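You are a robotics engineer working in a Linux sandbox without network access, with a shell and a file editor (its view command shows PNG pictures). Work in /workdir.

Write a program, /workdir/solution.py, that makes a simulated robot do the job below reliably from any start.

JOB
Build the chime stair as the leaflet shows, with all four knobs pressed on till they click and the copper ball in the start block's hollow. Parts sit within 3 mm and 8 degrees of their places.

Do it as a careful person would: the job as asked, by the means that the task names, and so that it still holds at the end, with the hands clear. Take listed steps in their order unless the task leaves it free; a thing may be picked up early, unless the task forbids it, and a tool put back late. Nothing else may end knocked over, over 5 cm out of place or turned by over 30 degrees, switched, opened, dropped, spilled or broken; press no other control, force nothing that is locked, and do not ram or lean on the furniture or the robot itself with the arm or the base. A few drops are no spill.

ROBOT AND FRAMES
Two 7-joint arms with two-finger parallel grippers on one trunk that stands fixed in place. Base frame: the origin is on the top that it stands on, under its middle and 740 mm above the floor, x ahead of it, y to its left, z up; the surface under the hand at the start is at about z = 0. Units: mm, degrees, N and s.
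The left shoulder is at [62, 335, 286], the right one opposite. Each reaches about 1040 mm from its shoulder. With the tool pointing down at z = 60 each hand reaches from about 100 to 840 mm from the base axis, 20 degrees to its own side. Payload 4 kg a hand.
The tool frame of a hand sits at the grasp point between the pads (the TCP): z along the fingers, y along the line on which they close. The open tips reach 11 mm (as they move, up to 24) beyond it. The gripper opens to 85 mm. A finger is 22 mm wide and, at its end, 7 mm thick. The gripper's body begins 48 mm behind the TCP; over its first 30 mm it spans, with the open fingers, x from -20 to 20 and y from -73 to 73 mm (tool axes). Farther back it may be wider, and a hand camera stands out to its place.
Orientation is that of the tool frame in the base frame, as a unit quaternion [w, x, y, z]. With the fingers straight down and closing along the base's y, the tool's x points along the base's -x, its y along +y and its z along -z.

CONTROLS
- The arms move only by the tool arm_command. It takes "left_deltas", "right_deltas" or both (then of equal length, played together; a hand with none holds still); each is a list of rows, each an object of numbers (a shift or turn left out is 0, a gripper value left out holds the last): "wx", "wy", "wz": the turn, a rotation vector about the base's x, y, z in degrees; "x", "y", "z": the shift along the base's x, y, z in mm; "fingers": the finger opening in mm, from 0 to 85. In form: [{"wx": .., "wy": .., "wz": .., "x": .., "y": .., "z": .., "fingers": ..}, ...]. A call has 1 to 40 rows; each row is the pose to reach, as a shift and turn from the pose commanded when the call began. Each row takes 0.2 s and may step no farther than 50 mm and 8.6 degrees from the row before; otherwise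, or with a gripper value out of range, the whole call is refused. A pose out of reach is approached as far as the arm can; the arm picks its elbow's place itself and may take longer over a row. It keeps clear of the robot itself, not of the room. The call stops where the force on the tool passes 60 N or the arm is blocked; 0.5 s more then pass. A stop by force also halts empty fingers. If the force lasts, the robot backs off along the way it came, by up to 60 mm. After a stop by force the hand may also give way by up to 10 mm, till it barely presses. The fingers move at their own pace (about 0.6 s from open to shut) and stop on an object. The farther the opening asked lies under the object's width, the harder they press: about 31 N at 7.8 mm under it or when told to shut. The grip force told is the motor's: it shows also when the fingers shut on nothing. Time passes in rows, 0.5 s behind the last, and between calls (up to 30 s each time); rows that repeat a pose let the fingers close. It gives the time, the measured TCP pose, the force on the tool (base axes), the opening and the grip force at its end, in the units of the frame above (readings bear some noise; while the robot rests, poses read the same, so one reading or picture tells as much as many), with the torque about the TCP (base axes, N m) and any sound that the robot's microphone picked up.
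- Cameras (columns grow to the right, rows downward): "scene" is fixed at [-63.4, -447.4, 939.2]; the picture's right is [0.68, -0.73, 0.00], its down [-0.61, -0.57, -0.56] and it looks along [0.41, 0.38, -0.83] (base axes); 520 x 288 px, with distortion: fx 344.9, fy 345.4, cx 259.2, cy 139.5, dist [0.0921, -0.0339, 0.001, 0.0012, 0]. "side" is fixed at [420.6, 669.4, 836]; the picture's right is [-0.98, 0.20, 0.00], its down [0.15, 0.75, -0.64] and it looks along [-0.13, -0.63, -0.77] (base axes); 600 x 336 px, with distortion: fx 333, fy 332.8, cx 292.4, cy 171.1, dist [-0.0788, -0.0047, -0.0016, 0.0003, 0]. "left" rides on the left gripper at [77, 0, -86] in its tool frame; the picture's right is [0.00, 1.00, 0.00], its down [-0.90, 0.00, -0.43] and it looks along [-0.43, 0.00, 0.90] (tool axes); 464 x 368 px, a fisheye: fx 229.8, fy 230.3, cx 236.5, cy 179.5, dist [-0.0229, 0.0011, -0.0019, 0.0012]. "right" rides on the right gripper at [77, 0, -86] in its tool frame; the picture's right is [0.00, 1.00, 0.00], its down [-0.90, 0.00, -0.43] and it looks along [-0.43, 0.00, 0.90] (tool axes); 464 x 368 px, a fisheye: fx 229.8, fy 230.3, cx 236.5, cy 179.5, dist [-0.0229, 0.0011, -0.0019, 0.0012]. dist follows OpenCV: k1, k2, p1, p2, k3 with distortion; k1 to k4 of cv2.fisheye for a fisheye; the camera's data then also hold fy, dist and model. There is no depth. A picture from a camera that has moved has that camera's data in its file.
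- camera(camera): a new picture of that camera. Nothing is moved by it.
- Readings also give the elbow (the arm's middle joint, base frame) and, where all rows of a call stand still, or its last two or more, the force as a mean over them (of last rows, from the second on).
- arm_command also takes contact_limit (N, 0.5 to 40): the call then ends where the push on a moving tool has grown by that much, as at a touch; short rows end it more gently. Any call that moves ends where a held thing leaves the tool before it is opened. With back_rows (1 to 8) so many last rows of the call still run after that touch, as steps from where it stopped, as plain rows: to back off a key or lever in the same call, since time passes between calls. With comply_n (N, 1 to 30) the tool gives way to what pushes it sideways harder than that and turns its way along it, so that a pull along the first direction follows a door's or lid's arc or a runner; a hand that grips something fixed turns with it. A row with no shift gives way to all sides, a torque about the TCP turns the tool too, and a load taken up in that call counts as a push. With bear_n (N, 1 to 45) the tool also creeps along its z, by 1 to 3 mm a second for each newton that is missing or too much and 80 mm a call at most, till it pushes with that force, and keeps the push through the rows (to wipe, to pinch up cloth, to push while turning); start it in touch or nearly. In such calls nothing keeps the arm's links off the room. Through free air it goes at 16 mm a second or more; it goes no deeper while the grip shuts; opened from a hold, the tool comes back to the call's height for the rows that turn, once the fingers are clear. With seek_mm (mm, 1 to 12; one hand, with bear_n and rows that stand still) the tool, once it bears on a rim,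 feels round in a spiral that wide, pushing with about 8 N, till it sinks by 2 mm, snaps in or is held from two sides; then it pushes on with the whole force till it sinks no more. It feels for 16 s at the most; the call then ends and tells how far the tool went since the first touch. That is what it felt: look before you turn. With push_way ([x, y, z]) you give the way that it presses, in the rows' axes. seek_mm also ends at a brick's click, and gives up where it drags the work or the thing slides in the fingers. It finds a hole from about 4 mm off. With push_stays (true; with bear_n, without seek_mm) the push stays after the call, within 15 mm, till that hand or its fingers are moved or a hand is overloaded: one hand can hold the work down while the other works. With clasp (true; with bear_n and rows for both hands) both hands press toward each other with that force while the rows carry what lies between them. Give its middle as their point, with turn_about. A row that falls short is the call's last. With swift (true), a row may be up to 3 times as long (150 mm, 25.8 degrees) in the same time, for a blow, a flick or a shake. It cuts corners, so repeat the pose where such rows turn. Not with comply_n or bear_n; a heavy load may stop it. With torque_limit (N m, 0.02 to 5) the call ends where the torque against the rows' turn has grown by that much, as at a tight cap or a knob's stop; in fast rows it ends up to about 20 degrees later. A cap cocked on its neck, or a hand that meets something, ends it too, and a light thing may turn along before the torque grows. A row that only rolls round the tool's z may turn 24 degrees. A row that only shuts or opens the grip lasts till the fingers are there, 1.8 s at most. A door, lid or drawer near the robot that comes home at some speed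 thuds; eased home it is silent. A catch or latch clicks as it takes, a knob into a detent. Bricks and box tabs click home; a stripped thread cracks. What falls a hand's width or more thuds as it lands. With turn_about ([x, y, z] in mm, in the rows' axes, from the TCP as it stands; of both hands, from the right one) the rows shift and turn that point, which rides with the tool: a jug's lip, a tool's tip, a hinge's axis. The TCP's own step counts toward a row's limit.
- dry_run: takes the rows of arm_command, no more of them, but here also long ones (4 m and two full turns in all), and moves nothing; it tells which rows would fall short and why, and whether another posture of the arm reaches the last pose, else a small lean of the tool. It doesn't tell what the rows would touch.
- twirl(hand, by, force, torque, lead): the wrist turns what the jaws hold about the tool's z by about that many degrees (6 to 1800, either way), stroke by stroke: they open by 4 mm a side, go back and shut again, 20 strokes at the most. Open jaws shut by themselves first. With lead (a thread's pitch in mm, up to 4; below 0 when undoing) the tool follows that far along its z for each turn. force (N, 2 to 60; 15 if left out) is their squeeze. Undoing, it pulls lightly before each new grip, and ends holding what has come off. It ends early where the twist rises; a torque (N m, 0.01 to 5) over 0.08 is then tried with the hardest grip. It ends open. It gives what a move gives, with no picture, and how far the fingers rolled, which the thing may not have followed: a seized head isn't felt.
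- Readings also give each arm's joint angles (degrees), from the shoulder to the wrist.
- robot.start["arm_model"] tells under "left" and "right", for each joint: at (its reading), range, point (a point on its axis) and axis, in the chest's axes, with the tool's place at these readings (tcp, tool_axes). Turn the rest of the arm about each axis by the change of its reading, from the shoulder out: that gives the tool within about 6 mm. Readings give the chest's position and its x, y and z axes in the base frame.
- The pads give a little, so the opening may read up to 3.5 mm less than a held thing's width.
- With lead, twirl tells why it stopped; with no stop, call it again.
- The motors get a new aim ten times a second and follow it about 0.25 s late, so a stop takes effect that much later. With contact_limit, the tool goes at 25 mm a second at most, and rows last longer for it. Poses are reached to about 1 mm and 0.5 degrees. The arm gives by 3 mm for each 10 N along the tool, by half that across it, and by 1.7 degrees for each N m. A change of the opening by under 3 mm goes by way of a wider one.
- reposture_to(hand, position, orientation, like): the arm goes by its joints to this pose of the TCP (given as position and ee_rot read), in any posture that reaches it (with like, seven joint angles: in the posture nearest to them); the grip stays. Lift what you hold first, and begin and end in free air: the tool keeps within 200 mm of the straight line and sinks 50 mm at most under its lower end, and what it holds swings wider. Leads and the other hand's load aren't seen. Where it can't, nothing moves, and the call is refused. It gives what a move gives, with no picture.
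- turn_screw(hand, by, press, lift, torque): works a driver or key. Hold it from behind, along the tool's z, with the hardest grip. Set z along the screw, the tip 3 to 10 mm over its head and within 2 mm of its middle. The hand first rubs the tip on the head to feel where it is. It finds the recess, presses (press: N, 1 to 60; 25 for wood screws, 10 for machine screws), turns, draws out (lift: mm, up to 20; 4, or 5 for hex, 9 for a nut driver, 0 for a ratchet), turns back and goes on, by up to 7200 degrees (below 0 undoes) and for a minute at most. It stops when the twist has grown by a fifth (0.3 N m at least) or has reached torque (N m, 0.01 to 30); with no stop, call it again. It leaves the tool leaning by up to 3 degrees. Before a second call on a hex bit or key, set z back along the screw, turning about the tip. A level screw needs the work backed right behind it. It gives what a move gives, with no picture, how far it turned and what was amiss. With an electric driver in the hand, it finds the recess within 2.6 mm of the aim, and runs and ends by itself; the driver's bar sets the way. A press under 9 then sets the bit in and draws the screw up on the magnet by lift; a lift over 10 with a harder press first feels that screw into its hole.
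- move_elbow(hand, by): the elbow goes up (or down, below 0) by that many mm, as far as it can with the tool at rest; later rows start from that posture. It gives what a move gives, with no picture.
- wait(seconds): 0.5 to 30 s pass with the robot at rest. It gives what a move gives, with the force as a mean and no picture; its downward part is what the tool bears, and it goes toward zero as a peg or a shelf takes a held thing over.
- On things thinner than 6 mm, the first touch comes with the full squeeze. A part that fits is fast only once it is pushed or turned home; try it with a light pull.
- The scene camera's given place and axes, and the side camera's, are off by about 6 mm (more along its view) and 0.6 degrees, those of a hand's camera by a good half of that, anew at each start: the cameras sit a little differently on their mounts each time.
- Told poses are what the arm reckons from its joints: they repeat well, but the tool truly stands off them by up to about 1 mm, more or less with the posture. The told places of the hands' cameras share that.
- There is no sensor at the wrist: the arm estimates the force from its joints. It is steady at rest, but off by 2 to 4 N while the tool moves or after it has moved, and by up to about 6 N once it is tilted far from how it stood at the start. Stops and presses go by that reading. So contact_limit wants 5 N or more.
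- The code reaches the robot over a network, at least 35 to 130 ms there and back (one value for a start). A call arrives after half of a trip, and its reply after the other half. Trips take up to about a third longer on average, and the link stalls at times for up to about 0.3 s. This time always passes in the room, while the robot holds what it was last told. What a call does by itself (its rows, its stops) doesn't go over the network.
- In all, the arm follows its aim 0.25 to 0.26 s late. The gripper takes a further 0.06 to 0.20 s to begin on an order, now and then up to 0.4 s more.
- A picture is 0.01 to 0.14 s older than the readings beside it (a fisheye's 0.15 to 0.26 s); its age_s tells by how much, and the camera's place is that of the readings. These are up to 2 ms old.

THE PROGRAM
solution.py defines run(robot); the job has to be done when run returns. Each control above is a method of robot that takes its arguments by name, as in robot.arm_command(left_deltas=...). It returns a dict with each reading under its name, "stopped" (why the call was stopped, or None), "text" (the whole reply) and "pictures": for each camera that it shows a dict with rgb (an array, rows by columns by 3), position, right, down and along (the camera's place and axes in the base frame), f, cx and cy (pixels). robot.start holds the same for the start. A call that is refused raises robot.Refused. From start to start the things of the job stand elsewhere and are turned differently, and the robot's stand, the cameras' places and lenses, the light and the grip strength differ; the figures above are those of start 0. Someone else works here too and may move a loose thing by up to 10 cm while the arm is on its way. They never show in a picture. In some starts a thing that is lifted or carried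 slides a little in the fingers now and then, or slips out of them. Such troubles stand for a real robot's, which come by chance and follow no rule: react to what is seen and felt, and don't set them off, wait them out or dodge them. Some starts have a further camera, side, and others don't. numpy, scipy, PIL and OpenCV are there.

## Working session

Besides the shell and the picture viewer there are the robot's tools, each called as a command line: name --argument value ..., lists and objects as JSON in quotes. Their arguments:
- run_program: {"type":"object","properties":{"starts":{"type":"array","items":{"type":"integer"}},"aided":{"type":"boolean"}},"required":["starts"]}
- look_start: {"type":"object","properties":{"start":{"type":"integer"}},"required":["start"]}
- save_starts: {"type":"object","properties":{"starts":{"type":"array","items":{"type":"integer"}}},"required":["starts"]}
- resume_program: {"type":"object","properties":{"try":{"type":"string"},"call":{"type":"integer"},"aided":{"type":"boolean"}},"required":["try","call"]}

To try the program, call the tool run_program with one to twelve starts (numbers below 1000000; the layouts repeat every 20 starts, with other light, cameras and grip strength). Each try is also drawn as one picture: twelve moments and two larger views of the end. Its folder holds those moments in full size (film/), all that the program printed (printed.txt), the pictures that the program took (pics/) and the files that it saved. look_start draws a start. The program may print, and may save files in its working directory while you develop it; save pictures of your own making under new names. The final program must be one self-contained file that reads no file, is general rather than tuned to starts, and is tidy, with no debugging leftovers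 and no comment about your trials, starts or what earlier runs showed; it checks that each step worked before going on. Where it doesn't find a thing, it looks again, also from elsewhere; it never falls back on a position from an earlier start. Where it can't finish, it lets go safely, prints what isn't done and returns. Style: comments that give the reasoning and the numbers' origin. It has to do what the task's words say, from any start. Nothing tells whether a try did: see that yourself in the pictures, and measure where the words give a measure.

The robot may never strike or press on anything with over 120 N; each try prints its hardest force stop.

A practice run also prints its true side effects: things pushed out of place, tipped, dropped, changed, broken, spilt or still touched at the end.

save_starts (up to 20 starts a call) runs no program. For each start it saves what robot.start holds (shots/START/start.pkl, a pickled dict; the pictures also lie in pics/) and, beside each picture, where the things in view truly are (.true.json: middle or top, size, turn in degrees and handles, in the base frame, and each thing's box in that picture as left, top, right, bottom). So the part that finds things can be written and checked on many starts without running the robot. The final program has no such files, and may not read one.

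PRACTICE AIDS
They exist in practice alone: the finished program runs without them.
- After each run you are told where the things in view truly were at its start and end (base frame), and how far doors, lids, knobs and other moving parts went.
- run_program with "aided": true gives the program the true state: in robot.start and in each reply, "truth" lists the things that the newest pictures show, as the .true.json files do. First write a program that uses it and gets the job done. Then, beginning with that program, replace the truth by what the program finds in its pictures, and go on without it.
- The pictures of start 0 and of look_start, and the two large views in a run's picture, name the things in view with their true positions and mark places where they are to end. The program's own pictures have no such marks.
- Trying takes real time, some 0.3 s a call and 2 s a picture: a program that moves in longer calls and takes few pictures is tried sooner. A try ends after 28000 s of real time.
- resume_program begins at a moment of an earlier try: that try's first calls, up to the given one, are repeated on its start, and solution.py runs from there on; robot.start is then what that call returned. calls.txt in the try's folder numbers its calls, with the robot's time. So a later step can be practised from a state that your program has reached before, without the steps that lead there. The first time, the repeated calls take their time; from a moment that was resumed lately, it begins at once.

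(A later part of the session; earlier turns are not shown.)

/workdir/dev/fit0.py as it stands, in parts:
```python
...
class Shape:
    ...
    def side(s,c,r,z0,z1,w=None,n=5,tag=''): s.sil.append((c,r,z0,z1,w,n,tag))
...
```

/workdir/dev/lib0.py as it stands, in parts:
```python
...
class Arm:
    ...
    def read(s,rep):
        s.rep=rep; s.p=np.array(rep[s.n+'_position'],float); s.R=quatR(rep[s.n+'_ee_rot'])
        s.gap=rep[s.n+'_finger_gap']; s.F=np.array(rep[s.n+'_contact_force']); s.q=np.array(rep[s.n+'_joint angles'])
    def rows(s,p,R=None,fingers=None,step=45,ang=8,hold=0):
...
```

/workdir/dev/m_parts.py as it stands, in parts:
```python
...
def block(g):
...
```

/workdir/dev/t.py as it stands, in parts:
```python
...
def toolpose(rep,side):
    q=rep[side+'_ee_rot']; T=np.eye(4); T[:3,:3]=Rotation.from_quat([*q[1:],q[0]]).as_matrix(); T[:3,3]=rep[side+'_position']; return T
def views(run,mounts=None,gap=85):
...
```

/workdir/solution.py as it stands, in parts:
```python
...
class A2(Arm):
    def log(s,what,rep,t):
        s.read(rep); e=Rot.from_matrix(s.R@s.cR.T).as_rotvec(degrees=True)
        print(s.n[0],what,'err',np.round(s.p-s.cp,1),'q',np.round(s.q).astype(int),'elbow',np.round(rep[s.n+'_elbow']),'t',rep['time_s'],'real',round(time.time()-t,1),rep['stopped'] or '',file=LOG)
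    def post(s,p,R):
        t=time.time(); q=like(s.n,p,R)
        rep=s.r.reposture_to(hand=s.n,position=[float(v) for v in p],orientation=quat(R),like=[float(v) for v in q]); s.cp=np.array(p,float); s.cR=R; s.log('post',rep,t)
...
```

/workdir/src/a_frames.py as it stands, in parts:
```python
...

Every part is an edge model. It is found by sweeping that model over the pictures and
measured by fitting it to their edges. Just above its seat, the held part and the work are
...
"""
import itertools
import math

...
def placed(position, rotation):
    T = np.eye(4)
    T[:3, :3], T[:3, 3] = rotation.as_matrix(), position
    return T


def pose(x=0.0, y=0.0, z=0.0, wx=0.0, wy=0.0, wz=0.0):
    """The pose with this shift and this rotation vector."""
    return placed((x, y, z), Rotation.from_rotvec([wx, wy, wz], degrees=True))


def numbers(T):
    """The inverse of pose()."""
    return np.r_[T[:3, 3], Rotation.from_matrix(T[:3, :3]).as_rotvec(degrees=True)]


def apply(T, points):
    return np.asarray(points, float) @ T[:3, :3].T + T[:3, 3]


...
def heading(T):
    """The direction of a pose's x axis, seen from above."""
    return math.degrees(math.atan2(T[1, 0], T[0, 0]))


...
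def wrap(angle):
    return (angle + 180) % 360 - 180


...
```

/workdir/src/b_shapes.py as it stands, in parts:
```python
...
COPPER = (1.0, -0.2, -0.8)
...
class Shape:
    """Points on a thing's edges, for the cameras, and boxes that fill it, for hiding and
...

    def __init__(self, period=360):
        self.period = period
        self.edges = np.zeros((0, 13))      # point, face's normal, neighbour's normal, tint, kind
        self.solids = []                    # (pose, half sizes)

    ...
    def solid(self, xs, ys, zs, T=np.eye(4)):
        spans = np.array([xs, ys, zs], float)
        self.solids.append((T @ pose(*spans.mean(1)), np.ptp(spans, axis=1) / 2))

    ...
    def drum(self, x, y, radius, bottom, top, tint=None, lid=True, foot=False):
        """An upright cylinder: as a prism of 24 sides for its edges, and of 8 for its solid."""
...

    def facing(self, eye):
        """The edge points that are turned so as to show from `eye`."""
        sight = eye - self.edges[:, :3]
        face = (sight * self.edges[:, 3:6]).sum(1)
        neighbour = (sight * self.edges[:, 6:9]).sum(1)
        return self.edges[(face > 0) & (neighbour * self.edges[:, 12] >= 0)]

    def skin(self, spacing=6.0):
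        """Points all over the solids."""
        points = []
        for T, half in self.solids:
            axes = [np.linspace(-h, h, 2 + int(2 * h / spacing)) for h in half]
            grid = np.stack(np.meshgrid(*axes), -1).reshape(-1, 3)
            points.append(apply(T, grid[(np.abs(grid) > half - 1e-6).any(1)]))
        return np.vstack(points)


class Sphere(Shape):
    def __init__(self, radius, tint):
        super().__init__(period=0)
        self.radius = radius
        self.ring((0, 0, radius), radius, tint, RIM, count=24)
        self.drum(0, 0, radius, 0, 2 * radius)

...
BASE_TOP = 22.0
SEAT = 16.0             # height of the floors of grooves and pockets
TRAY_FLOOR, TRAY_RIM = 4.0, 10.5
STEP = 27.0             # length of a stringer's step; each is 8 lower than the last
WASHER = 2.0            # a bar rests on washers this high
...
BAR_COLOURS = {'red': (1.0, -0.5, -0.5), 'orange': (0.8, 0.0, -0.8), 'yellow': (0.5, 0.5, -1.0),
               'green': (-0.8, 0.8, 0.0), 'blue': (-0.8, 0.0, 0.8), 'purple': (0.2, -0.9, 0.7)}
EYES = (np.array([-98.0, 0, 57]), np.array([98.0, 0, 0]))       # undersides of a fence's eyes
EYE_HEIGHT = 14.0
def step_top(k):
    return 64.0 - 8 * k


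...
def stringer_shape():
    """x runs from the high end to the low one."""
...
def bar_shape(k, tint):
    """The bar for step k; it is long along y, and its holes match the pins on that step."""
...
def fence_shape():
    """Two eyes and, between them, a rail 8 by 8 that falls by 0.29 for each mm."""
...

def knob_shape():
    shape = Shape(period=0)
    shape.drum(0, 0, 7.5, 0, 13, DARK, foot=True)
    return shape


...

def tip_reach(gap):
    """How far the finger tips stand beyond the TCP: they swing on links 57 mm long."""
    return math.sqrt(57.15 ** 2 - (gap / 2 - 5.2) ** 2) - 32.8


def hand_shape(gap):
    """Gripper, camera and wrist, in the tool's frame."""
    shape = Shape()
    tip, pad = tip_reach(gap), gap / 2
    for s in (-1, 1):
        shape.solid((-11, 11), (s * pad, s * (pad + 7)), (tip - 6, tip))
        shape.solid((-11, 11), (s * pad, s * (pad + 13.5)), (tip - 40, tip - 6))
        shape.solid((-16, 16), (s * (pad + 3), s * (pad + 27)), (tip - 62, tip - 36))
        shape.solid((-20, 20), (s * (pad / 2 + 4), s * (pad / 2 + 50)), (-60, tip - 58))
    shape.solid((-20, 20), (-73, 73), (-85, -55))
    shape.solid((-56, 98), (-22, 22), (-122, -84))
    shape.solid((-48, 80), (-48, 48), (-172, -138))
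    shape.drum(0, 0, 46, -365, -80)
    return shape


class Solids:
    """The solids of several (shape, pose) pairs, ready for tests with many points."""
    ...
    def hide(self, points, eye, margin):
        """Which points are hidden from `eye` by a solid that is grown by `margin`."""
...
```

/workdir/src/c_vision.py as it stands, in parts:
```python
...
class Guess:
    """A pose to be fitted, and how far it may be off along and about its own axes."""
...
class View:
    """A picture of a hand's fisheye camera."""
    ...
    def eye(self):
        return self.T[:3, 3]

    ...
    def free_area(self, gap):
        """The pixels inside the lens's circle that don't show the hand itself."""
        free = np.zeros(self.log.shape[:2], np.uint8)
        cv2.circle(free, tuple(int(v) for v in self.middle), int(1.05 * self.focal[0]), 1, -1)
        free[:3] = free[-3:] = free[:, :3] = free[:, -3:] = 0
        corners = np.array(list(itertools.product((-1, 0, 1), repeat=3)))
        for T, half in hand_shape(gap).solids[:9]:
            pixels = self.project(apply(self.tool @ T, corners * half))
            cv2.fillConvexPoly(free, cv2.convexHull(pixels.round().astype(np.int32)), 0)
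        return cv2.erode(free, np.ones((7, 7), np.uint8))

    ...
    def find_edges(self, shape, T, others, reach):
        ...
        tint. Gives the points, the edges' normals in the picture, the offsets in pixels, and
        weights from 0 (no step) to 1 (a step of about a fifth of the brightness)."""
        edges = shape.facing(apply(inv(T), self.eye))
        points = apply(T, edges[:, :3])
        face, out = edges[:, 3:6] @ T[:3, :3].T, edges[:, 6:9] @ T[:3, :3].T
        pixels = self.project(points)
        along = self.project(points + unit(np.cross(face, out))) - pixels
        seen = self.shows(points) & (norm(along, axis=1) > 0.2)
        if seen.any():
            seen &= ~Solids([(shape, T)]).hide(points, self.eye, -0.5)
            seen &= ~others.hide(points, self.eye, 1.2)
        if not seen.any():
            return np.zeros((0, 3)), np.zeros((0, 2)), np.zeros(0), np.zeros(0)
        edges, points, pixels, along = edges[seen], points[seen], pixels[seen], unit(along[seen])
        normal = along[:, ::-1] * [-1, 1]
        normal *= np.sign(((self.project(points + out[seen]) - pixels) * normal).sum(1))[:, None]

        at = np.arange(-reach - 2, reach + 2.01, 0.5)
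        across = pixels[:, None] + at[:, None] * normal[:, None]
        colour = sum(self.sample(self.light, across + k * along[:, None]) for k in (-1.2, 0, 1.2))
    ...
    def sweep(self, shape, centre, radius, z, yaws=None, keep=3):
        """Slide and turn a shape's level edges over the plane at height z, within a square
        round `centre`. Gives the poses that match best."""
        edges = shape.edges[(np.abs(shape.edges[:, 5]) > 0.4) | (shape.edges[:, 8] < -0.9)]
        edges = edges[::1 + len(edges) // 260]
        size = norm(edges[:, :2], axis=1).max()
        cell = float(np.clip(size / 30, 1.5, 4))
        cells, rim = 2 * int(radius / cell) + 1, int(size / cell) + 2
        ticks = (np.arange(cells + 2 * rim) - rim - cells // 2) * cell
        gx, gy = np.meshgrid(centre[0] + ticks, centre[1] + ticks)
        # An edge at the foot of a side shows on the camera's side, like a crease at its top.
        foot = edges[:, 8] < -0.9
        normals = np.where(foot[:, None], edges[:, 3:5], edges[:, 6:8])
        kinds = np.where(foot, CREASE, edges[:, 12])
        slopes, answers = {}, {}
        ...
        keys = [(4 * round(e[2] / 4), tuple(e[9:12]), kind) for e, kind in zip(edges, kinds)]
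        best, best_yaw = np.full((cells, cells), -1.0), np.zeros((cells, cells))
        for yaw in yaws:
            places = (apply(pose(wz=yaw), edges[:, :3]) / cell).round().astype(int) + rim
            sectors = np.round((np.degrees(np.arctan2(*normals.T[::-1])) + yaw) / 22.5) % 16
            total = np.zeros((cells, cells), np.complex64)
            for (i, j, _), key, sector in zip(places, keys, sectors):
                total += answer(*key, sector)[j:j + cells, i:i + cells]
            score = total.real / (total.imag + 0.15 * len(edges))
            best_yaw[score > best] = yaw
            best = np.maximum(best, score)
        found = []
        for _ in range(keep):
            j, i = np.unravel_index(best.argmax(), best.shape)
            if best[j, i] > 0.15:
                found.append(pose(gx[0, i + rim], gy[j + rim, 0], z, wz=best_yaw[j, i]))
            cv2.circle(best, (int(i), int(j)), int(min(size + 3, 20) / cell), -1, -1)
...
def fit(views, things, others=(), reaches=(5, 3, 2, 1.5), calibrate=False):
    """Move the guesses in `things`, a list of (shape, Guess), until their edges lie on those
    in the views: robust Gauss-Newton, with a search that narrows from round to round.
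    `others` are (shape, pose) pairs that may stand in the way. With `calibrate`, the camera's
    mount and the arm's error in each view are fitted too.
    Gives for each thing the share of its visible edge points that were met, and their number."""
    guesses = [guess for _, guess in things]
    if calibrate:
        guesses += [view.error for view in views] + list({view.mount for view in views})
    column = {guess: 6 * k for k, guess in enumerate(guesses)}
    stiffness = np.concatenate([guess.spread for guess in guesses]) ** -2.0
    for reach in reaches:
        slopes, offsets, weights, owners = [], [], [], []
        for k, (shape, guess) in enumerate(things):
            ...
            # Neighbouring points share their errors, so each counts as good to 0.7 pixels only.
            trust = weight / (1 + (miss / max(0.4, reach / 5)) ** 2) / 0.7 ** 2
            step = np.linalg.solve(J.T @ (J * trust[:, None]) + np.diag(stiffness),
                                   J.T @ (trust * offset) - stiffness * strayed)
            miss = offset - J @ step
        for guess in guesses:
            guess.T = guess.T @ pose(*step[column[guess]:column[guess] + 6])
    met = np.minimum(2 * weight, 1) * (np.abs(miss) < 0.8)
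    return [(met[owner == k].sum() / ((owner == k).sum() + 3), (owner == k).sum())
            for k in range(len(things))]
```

View /workdir/pics/a.png

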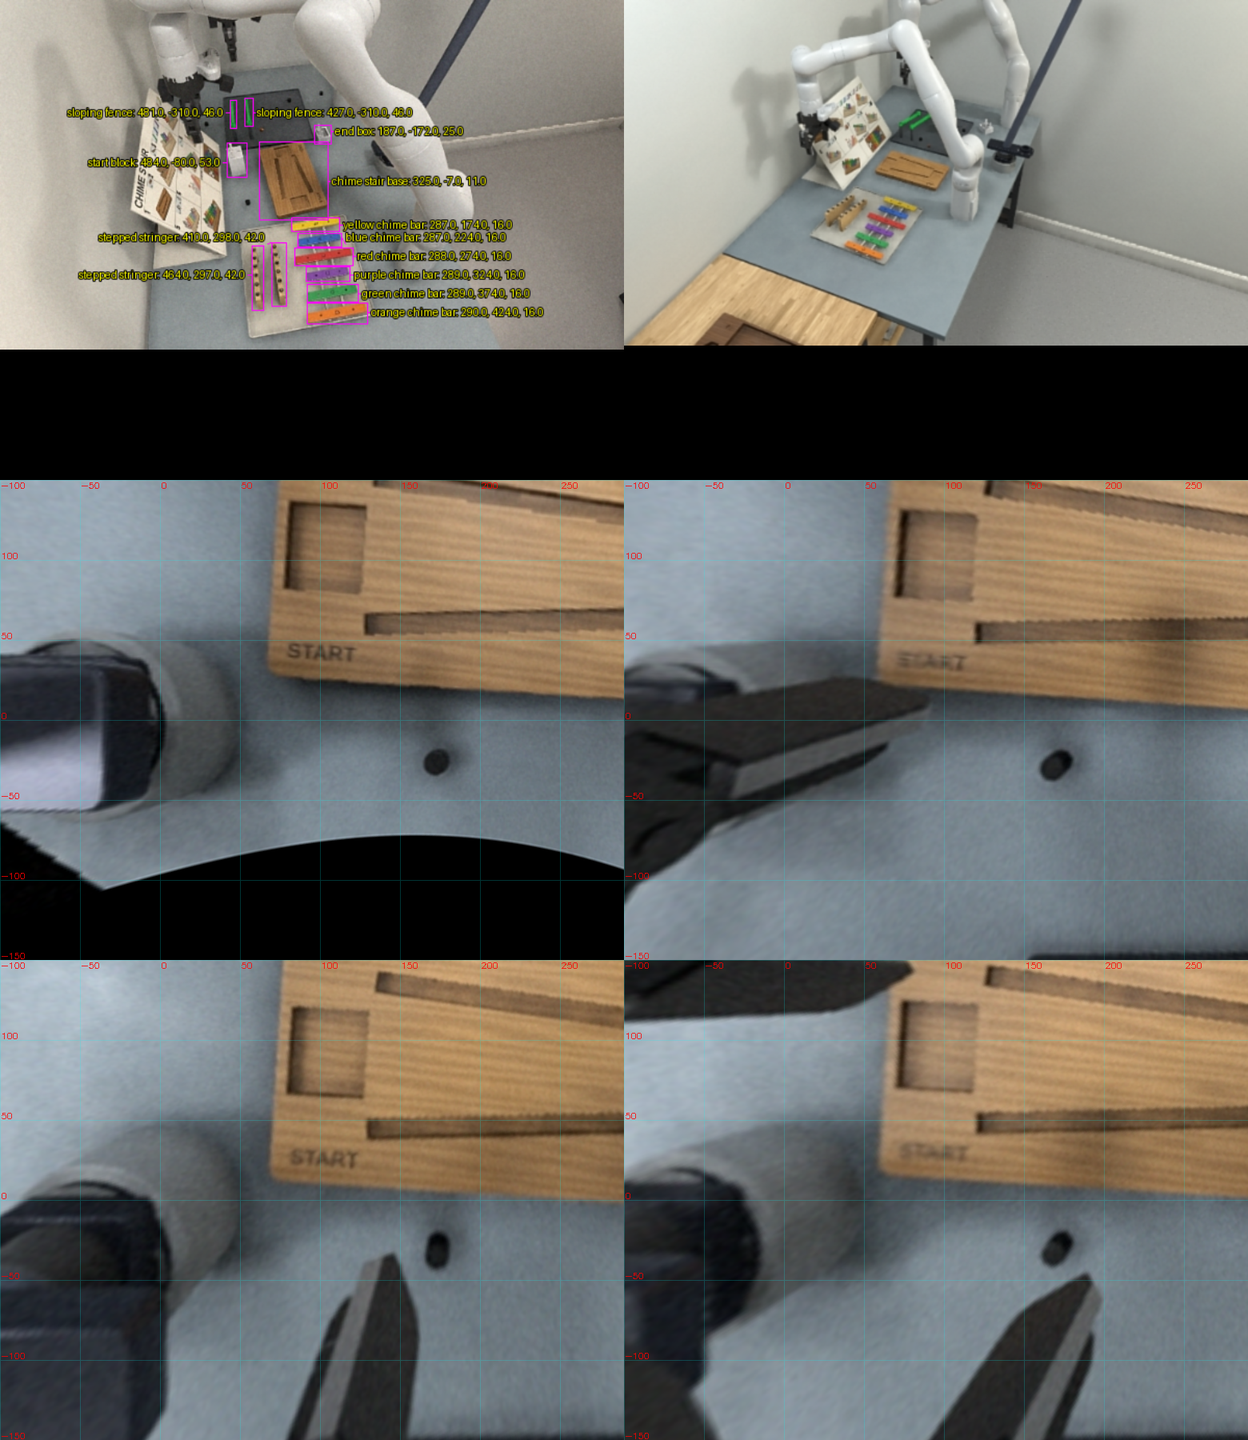

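```bash
cd /workdir && python3 - <<'E'
p='/workdir/src/b_shapes.py'; s=open(p).read()
s=s.replace('''    def __init__(self, period=360):
        self.period = period
''','''    def __init__(self, period=360, convex=False):
        self.period = period
        self.convex = convex                # if so, it can't hide an edge that faces the camera
''')
s=s.replace("super().__init__(period=0)","super().__init__(period=0, convex=True)")
s=s.replace("    shape = Shape(period=0)\n    shape.drum(0, 0, 7.5","    shape = Shape(period=0, convex=True)\n    shape.drum(0, 0, 7.5")
s=s.replace('''    def facing(self, eye):
        """The edge points that are turned''','''    def add(self, other, T):
        """Make another shape, at T, a piece of this one."""
        edges = other.edges.copy()
        edges[:, :3] = apply(T, edges[:, :3])
        for k in (3, 6):
            edges[:, k:k + 3] = edges[:, k:k + 3] @ T[:3, :3].T
        self.edges = np.vstack([self.edges, edges])
        self.solids += [(T @ S, half) for S, half in other.solids]

    def facing(self, eye):
        """The edge points that are turned''',1)
s=s.replace('''def knob_shape():''','''def fence_stand_shape():
    """The two pegs on which a fence waits; its origin is the fence's."""
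    shape = Shape()
    for x, y, z in EYES:
        shape.drum(x, y, 7, -6, z - 2)
        shape.drum(x, y, 1.5, z, z + 10)
    return shape


def knob_shape():''')
s=s.replace('''def tip_reach(gap):''','''def mounts_shape():
    """The table, the robot's trunk with its pole, and the columns of the two arms."""
    shape = Shape()
    shape.solid((-200, 1200), (-1200, 1200), (-100, 0))
    shape.drum(0, 0, 54, 0, 140)
    shape.drum(-10, 0, 35, 0, 900)
    for y in (-330, 330):
        shape.drum(60, y, 54, 0, 340)
    return shape


def tip_reach(gap):''')
s=s.replace("def hand_shape(gap):","@functools.lru_cache(maxsize=None)\ndef hand_shape(gap):")
s=s.replace('''    def skin(self, spacing=6.0):
        """Points all over the solids."""
        points = []
        for T, half in self.solids:
''','''    @functools.cached_property
    def skin(self):
        """Points all over the solids, close together on the small ones."""
        points = []
        for T, half in self.solids:
            spacing = np.clip(half.min(), 4, 12)
''')
open(p,'w').write(s)
p='/workdir/src/a_frames.py'; s=open(p).read()
s=s.replace("import itertools\n","import collections\nimport functools\nimport itertools\n")
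open(p,'w').write(s)
p='/workdir/src/c_vision.py'; s=open(p).read()
s=s.replace('''        if seen.any():
            seen &= ~Solids([(shape, T)]).hide(points, self.eye, -0.5)
            seen &= ~others.hide(points, self.eye, 1.2)
''','''        seen[seen] = ~others.hide(points[seen], self.eye, 1.2)
        if not shape.convex:
            seen[seen] = ~Solids([(shape, T)]).hide(points[seen], self.eye, -0.5)
''')
s=s.replace("cell = float(np.clip(size / 30, 1.5, 4))","cell = float(np.clip(size / 20, 1.5, 4))")
s=s.replace("0.15 * len(edges))","0.2 * len(edges))")
s=s.replace("hand_shape(gap).solids[:9]","hand_shape(round(gap)).solids[:9]")
s=s.replace('''    Gives for each thing the share of its visible edge points that were met, and their number."""''','''    Gives for each thing the share of its visible edge points that were met; a thing of which
    little is in view gets a low share."""''')
s=s.replace('''    return [(met[owner == k].sum() / ((owner == k).sum() + 3), (owner == k).sum())
            for k in range(len(things))]''','''    return [met[owner == k].sum() / ((owner == k).sum() + min(len(shape.edges) / 20, 15))
            for k, (shape, _) in enumerate(things)]''')
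open(p,'w').write(s)
E
cat > src/d_arm.py <<'E'
# ---------------------------------------------------------------- arms

class Trouble(Exception):
    """A step didn't go as planned."""


# From the robot's arm model: the links from shoulder to elbow, to wrist, to TCP.
UPPER_ARM, FOREARM, HAND = 421.0, 314.5, 310.0


def downward(x, y, z, facing):
    """The tool pointing down, with its camera on the side that `facing` tells."""
    return pose(x, y, z, wz=facing) @ pose(wx=180)


class Arm:
    def __init__(self, robot, side):
        self.robot, self.side = robot, side
        self.sign = 1 if side == 'left' else -1
        self.shoulder = np.array([60.0, 330 * self.sign, 286])
        self.mount = Guess(np.eye(4), [4] * 3 + [0.5] * 3)
        self.read(robot.start)

    def read(self, reply):
        w, x, y, z = reply[self.side + '_ee_rot']
        self.T = placed(reply[self.side + '_position'], Rotation.from_quat([x, y, z, w]))
        self.gap = reply[self.side + '_finger_gap']
        self.force = np.array(reply[self.side + '_contact_force'])
        log(self, reply)  #DBG
        return reply

    def posture(self, T):
        """The joint angles for a pose with the elbow straight up, where it is clear of the
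        walls and the work; None if that needs a joint within a few degrees of its end."""
        wrist = T[:3, 3] - HAND * T[:3, 2] - self.shoulder
        cosine = (wrist @ wrist - UPPER_ARM ** 2 - FOREARM ** 2) / (2 * UPPER_ARM * FOREARM)
        if not -0.79 < cosine < 0.9:
            return None
        elbow = math.acos(cosine)
        lift = (math.atan2(math.hypot(*wrist[:2]), wrist[2])
                - math.atan2(FOREARM * math.sin(elbow), UPPER_ARM + FOREARM * cosine))
        swing, lift, elbow = np.degrees([math.atan2(wrist[1], wrist[0]), lift, elbow])
        R = (pose(wz=swing) @ pose(wy=lift + elbow))[:3, :3].T @ T[:3, :3]
        twist, bend, roll = np.degrees([math.atan2(R[1, 2], R[0, 2]), math.acos(R[2, 2]),
                                        math.atan2(R[2, 1], -R[2, 0])])
        s = self.sign
        joints = np.array([-s * swing, lift, 0, elbow, s * twist, bend, wrap(s * roll + 180)])
        if abs(swing) > 130 or abs(twist) > 110 or not 12 < bend < 112 or abs(joints[6]) > 166:
            return None
        return joints

    def tool_at(self, joints):
        """The inverse of posture()."""
        swing, lift, _, elbow, twist, bend, roll = joints
        s = self.sign
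        return (pose(*self.shoulder, wz=-s * swing) @ pose(wy=lift) @ pose(z=UPPER_ARM, wy=elbow)
                @ pose(z=FOREARM, wz=s * twist) @ pose(wy=bend) @ pose(z=HAND, wz=s * roll - 180))

    def command(self, rows, fingers=None, **options):
        keys = ('x', 'y', 'z', 'wx', 'wy', 'wz')
        grip = {} if fingers is None else {'fingers': float(fingers)}
        options[self.side + '_deltas'] = [dict(zip(keys, map(float, row)), **grip) for row in rows]
        note('cmd', len(rows), np.round(rows[-1], 2), fingers, {k: v for k, v in options.items() if 'deltas' not in k})  #DBG
        return self.read(self.robot.arm_command(**options))

    def glide(self, shift, turn=(0, 0, 0), step=40.0, **options):
        """A straight move in rows of at most `step` mm. Tells why it stopped early, if it did."""
        count = min(39, max(1, math.ceil(norm(shift) / step), math.ceil(norm(turn) / 8)))
        rows = [np.r_[shift, turn] * min(k / count, 1) for k in range(1, count + 2)]
        return self.command(rows, **options)['stopped']

    def move(self, goal, **options):
        turn = Rotation.from_matrix(goal[:3, :3] @ self.T[:3, :3].T).as_rotvec(degrees=True)
        return self.glide(goal[:3, 3] - self.T[:3, 3], turn, **options)

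    def trim(self, position, within=0.2):
        """Friction in the joints leaves the tool up to half a mm off; nudge it until it isn't."""
        for _ in range(4):
            miss = position - self.T[:3, 3]
            if norm(miss[:2]) < within and abs(miss[2]) < 0.8:
                return
            self.glide(0.8 * miss)

    def swing(self, goal):
        """Go by the joints. Unlike long rows, this doesn't let the elbow wander off."""
        x, y, z, w = Rotation.from_matrix(goal[:3, :3]).as_quat().tolist()
        note('swing', numbers(goal)[:3].round(), round(heading(goal)), self.posture(goal).round())  #DBG
        return self.read(self.robot.reposture_to(
            hand=self.side, position=goal[:3, 3].tolist(), orientation=[w, x, y, z],
            like=self.posture(goal).tolist()))['stopped']

    def fingers(self, gap):
        self.command(np.zeros((2, 6)), fingers=gap)

    def look(self):
        """The arm creeps on for a moment after a move, and a picture is a quarter second old."""
        self.read(self.robot.wait(seconds=0.5))
        picture = self.robot.camera(camera=self.side)['pictures'][self.side]
        view = View(picture, self.T[:3, 3], self.mount, self.gap)
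        keep(view, self, picture)  #DBG
        self.T = view.tool
        return view


E
cat > src/e_parts.py <<'E'
# ---------------------------------------------------------------- parts

# A way to hold a part: the tool's pose in the part's frame, the part's width between the pads,
# and what it costs against the best way. `tag` is the same for grips that differ only by a
# turn that leaves the part looking the same.
Grip = collections.namedtuple('Grip', 'T width cost tag')

OPEN_BY = 13            # the fingers pass a part this much wider than it is
SQUEEZE = 8             # asking for this much less than the width gives the full 31 N


def make_grip(point, facing, width, depth, aside=0.0, lean=0.0):
    """The pads meet `point` of the part, `depth` from their tips and `aside` of their middle."""
    T = downward(*point, facing) @ pose(wy=lean) @ pose(aside, 0, depth - tip_reach(width))
    return T


class Part:
    """`T` is where it lies (None: not known); `seat` its pose on the base once it is built in.
    `lead` is how far it slides home after it first meets its seat."""

    waits_at = None         # the height of its fixture; None for what lies about
    press = 15              # N with which it is pushed home

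    def __init__(self, name, shape, lead, goal=None):
        self.name, self.shape, self.lead, self.goal = name, shape, lead, goal
        self.T = self.seat = None

    def target(self):
        """Its place, in the base's frame."""
        return self.goal

    def grips(self, facings, lean=0):
        raise NotImplementedError


class Stringer(Part):
    waits_at = TRAY_FLOOR

    def __init__(self, groove):
        super().__init__('stringer', stringer_shape(), BASE_TOP - SEAT, groove)

    def grips(self, facings, lean=0):
        """Over its centre of mass; the camera sees more of it from the low end."""
        return [Grip(make_grip((-13.5, 0, 38), facing, 12, 14, lean=lean), 12, facing / 90, facing)
                for facing in (0, 180)]


class Bar(Part):
    waits_at = 13.0

    def __init__(self, colour, stringers):
        self.step, self.stringers = list(BAR_COLOURS).index(colour), stringers
        super().__init__(colour + ' bar', bar_shape(self.step, BAR_COLOURS[colour]), 12 - WASHER)

    def target(self):
        pin = ((self.step - 2.5) * 27.1, 0, step_top(self.step) + WASHER)
        right, left = sorted((apply(s.seat, pin) for s in self.stringers), key=lambda p: p[1])
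        return pose(*(left + right) / 2, wz=math.degrees(math.atan2(*(left - right)[1::-1])) - 90)

    def grips(self, facings, lean=0):
        """The tips stop at its underside: the next lower bar is only 3 mm under that."""
        return [Grip(make_grip((0, 0, 2.5), facing, 22, 2.5, lean=lean), 22, 0, 0)
                for facing in (90, -90)]


class EndPiece(Part):
    """The start block or the end box. Each has two posts for the fences."""

    def __init__(self, name, shape, x, length, height, post):
        super().__init__(name, shape, BASE_TOP - SEAT, pose(x, 0, SEAT))
        self.length, self.height, self.post = length, height, post

    def collar(self, side):
        """The foot of one of its posts, in the base's frame."""
        return apply(self.seat, (self.post[0], 16 * side, self.post[1]))

    def grips(self, facings, lean=0):
        """In place there is no room for a finger between it and the bars, so a grip along its
        length (tag None) serves only for moving it."""
        point = (0, 0, self.height - min(self.height / 4, 14))
        depth = min(self.height / 2.5, 16)
        return [Grip(make_grip(point, facing, width, depth, lean=lean), width, 0, tag)
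                for facing, width, tag in ((0, 50, 0), (180, 50, 180),
                                           (90, self.length, None), (270, self.length, None))]


class Fence(Part):
    waits_at = 10.0

    def __init__(self, side, block, box):
        super().__init__('fence', fence_shape(), 22.5)
        self.side, self.block, self.box = side, block, box

    def target(self):
        high, low = self.block.collar(self.side), self.box.collar(self.side)
        yaw = math.degrees(math.atan2(*(low - high)[1::-1]))
        return pose(*((high + low) / 2)[:2], low[2], wz=yaw)

    def grips(self, facings, lean=0):
        """Over the middle of a bar, so that the tips clear the next higher one, and off the
        rail's middle towards the camera, so that this sees an eye from above."""
        return [Grip(make_grip((x, 0, 36 - 0.29 * x), facing, 8, 6, lean=lean), 8, 0, facing)
                for x, facing in ((13.5, 0), (-13.5, 180))]


class Round(Part):
    """A part that can be taken from any side."""

    def grips(self, facings, lean=0):
        """Off-centre and shallow grips are for when it lies against something."""
        return [Grip(make_grip((0, 0, self.waist), facing, self.width, depth, aside, lean),
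                     self.width, abs(aside) / 3 + 2 * k, (depth, aside))
                for facing in facings for k, depth in enumerate(self.depths)
                for aside in (0, -4, 4, -7, 7)]


class Ball(Round):
    width, waist, depths = 13, 6.5, (3.5,)
    press = 0

    def __init__(self, block):
        super().__init__('ball', Sphere(6.5, COPPER), 3)
        self.block = block

    def target(self):
        return self.block.seat @ pose(-12, 0, 75)


class Knob(Round):
    width, waist, depths = 15, 9.0, (5.0, 1.0)
    press = 30

    def __init__(self, piece, side):
        super().__init__('knob', knob_shape(), 22.5 - EYE_HEIGHT)
        self.piece, self.side = piece, side

    def target(self):
        return pose(*self.piece.collar(self.side) + EYE_HEIGHT * Z)


E
```

```text
(no output)
```

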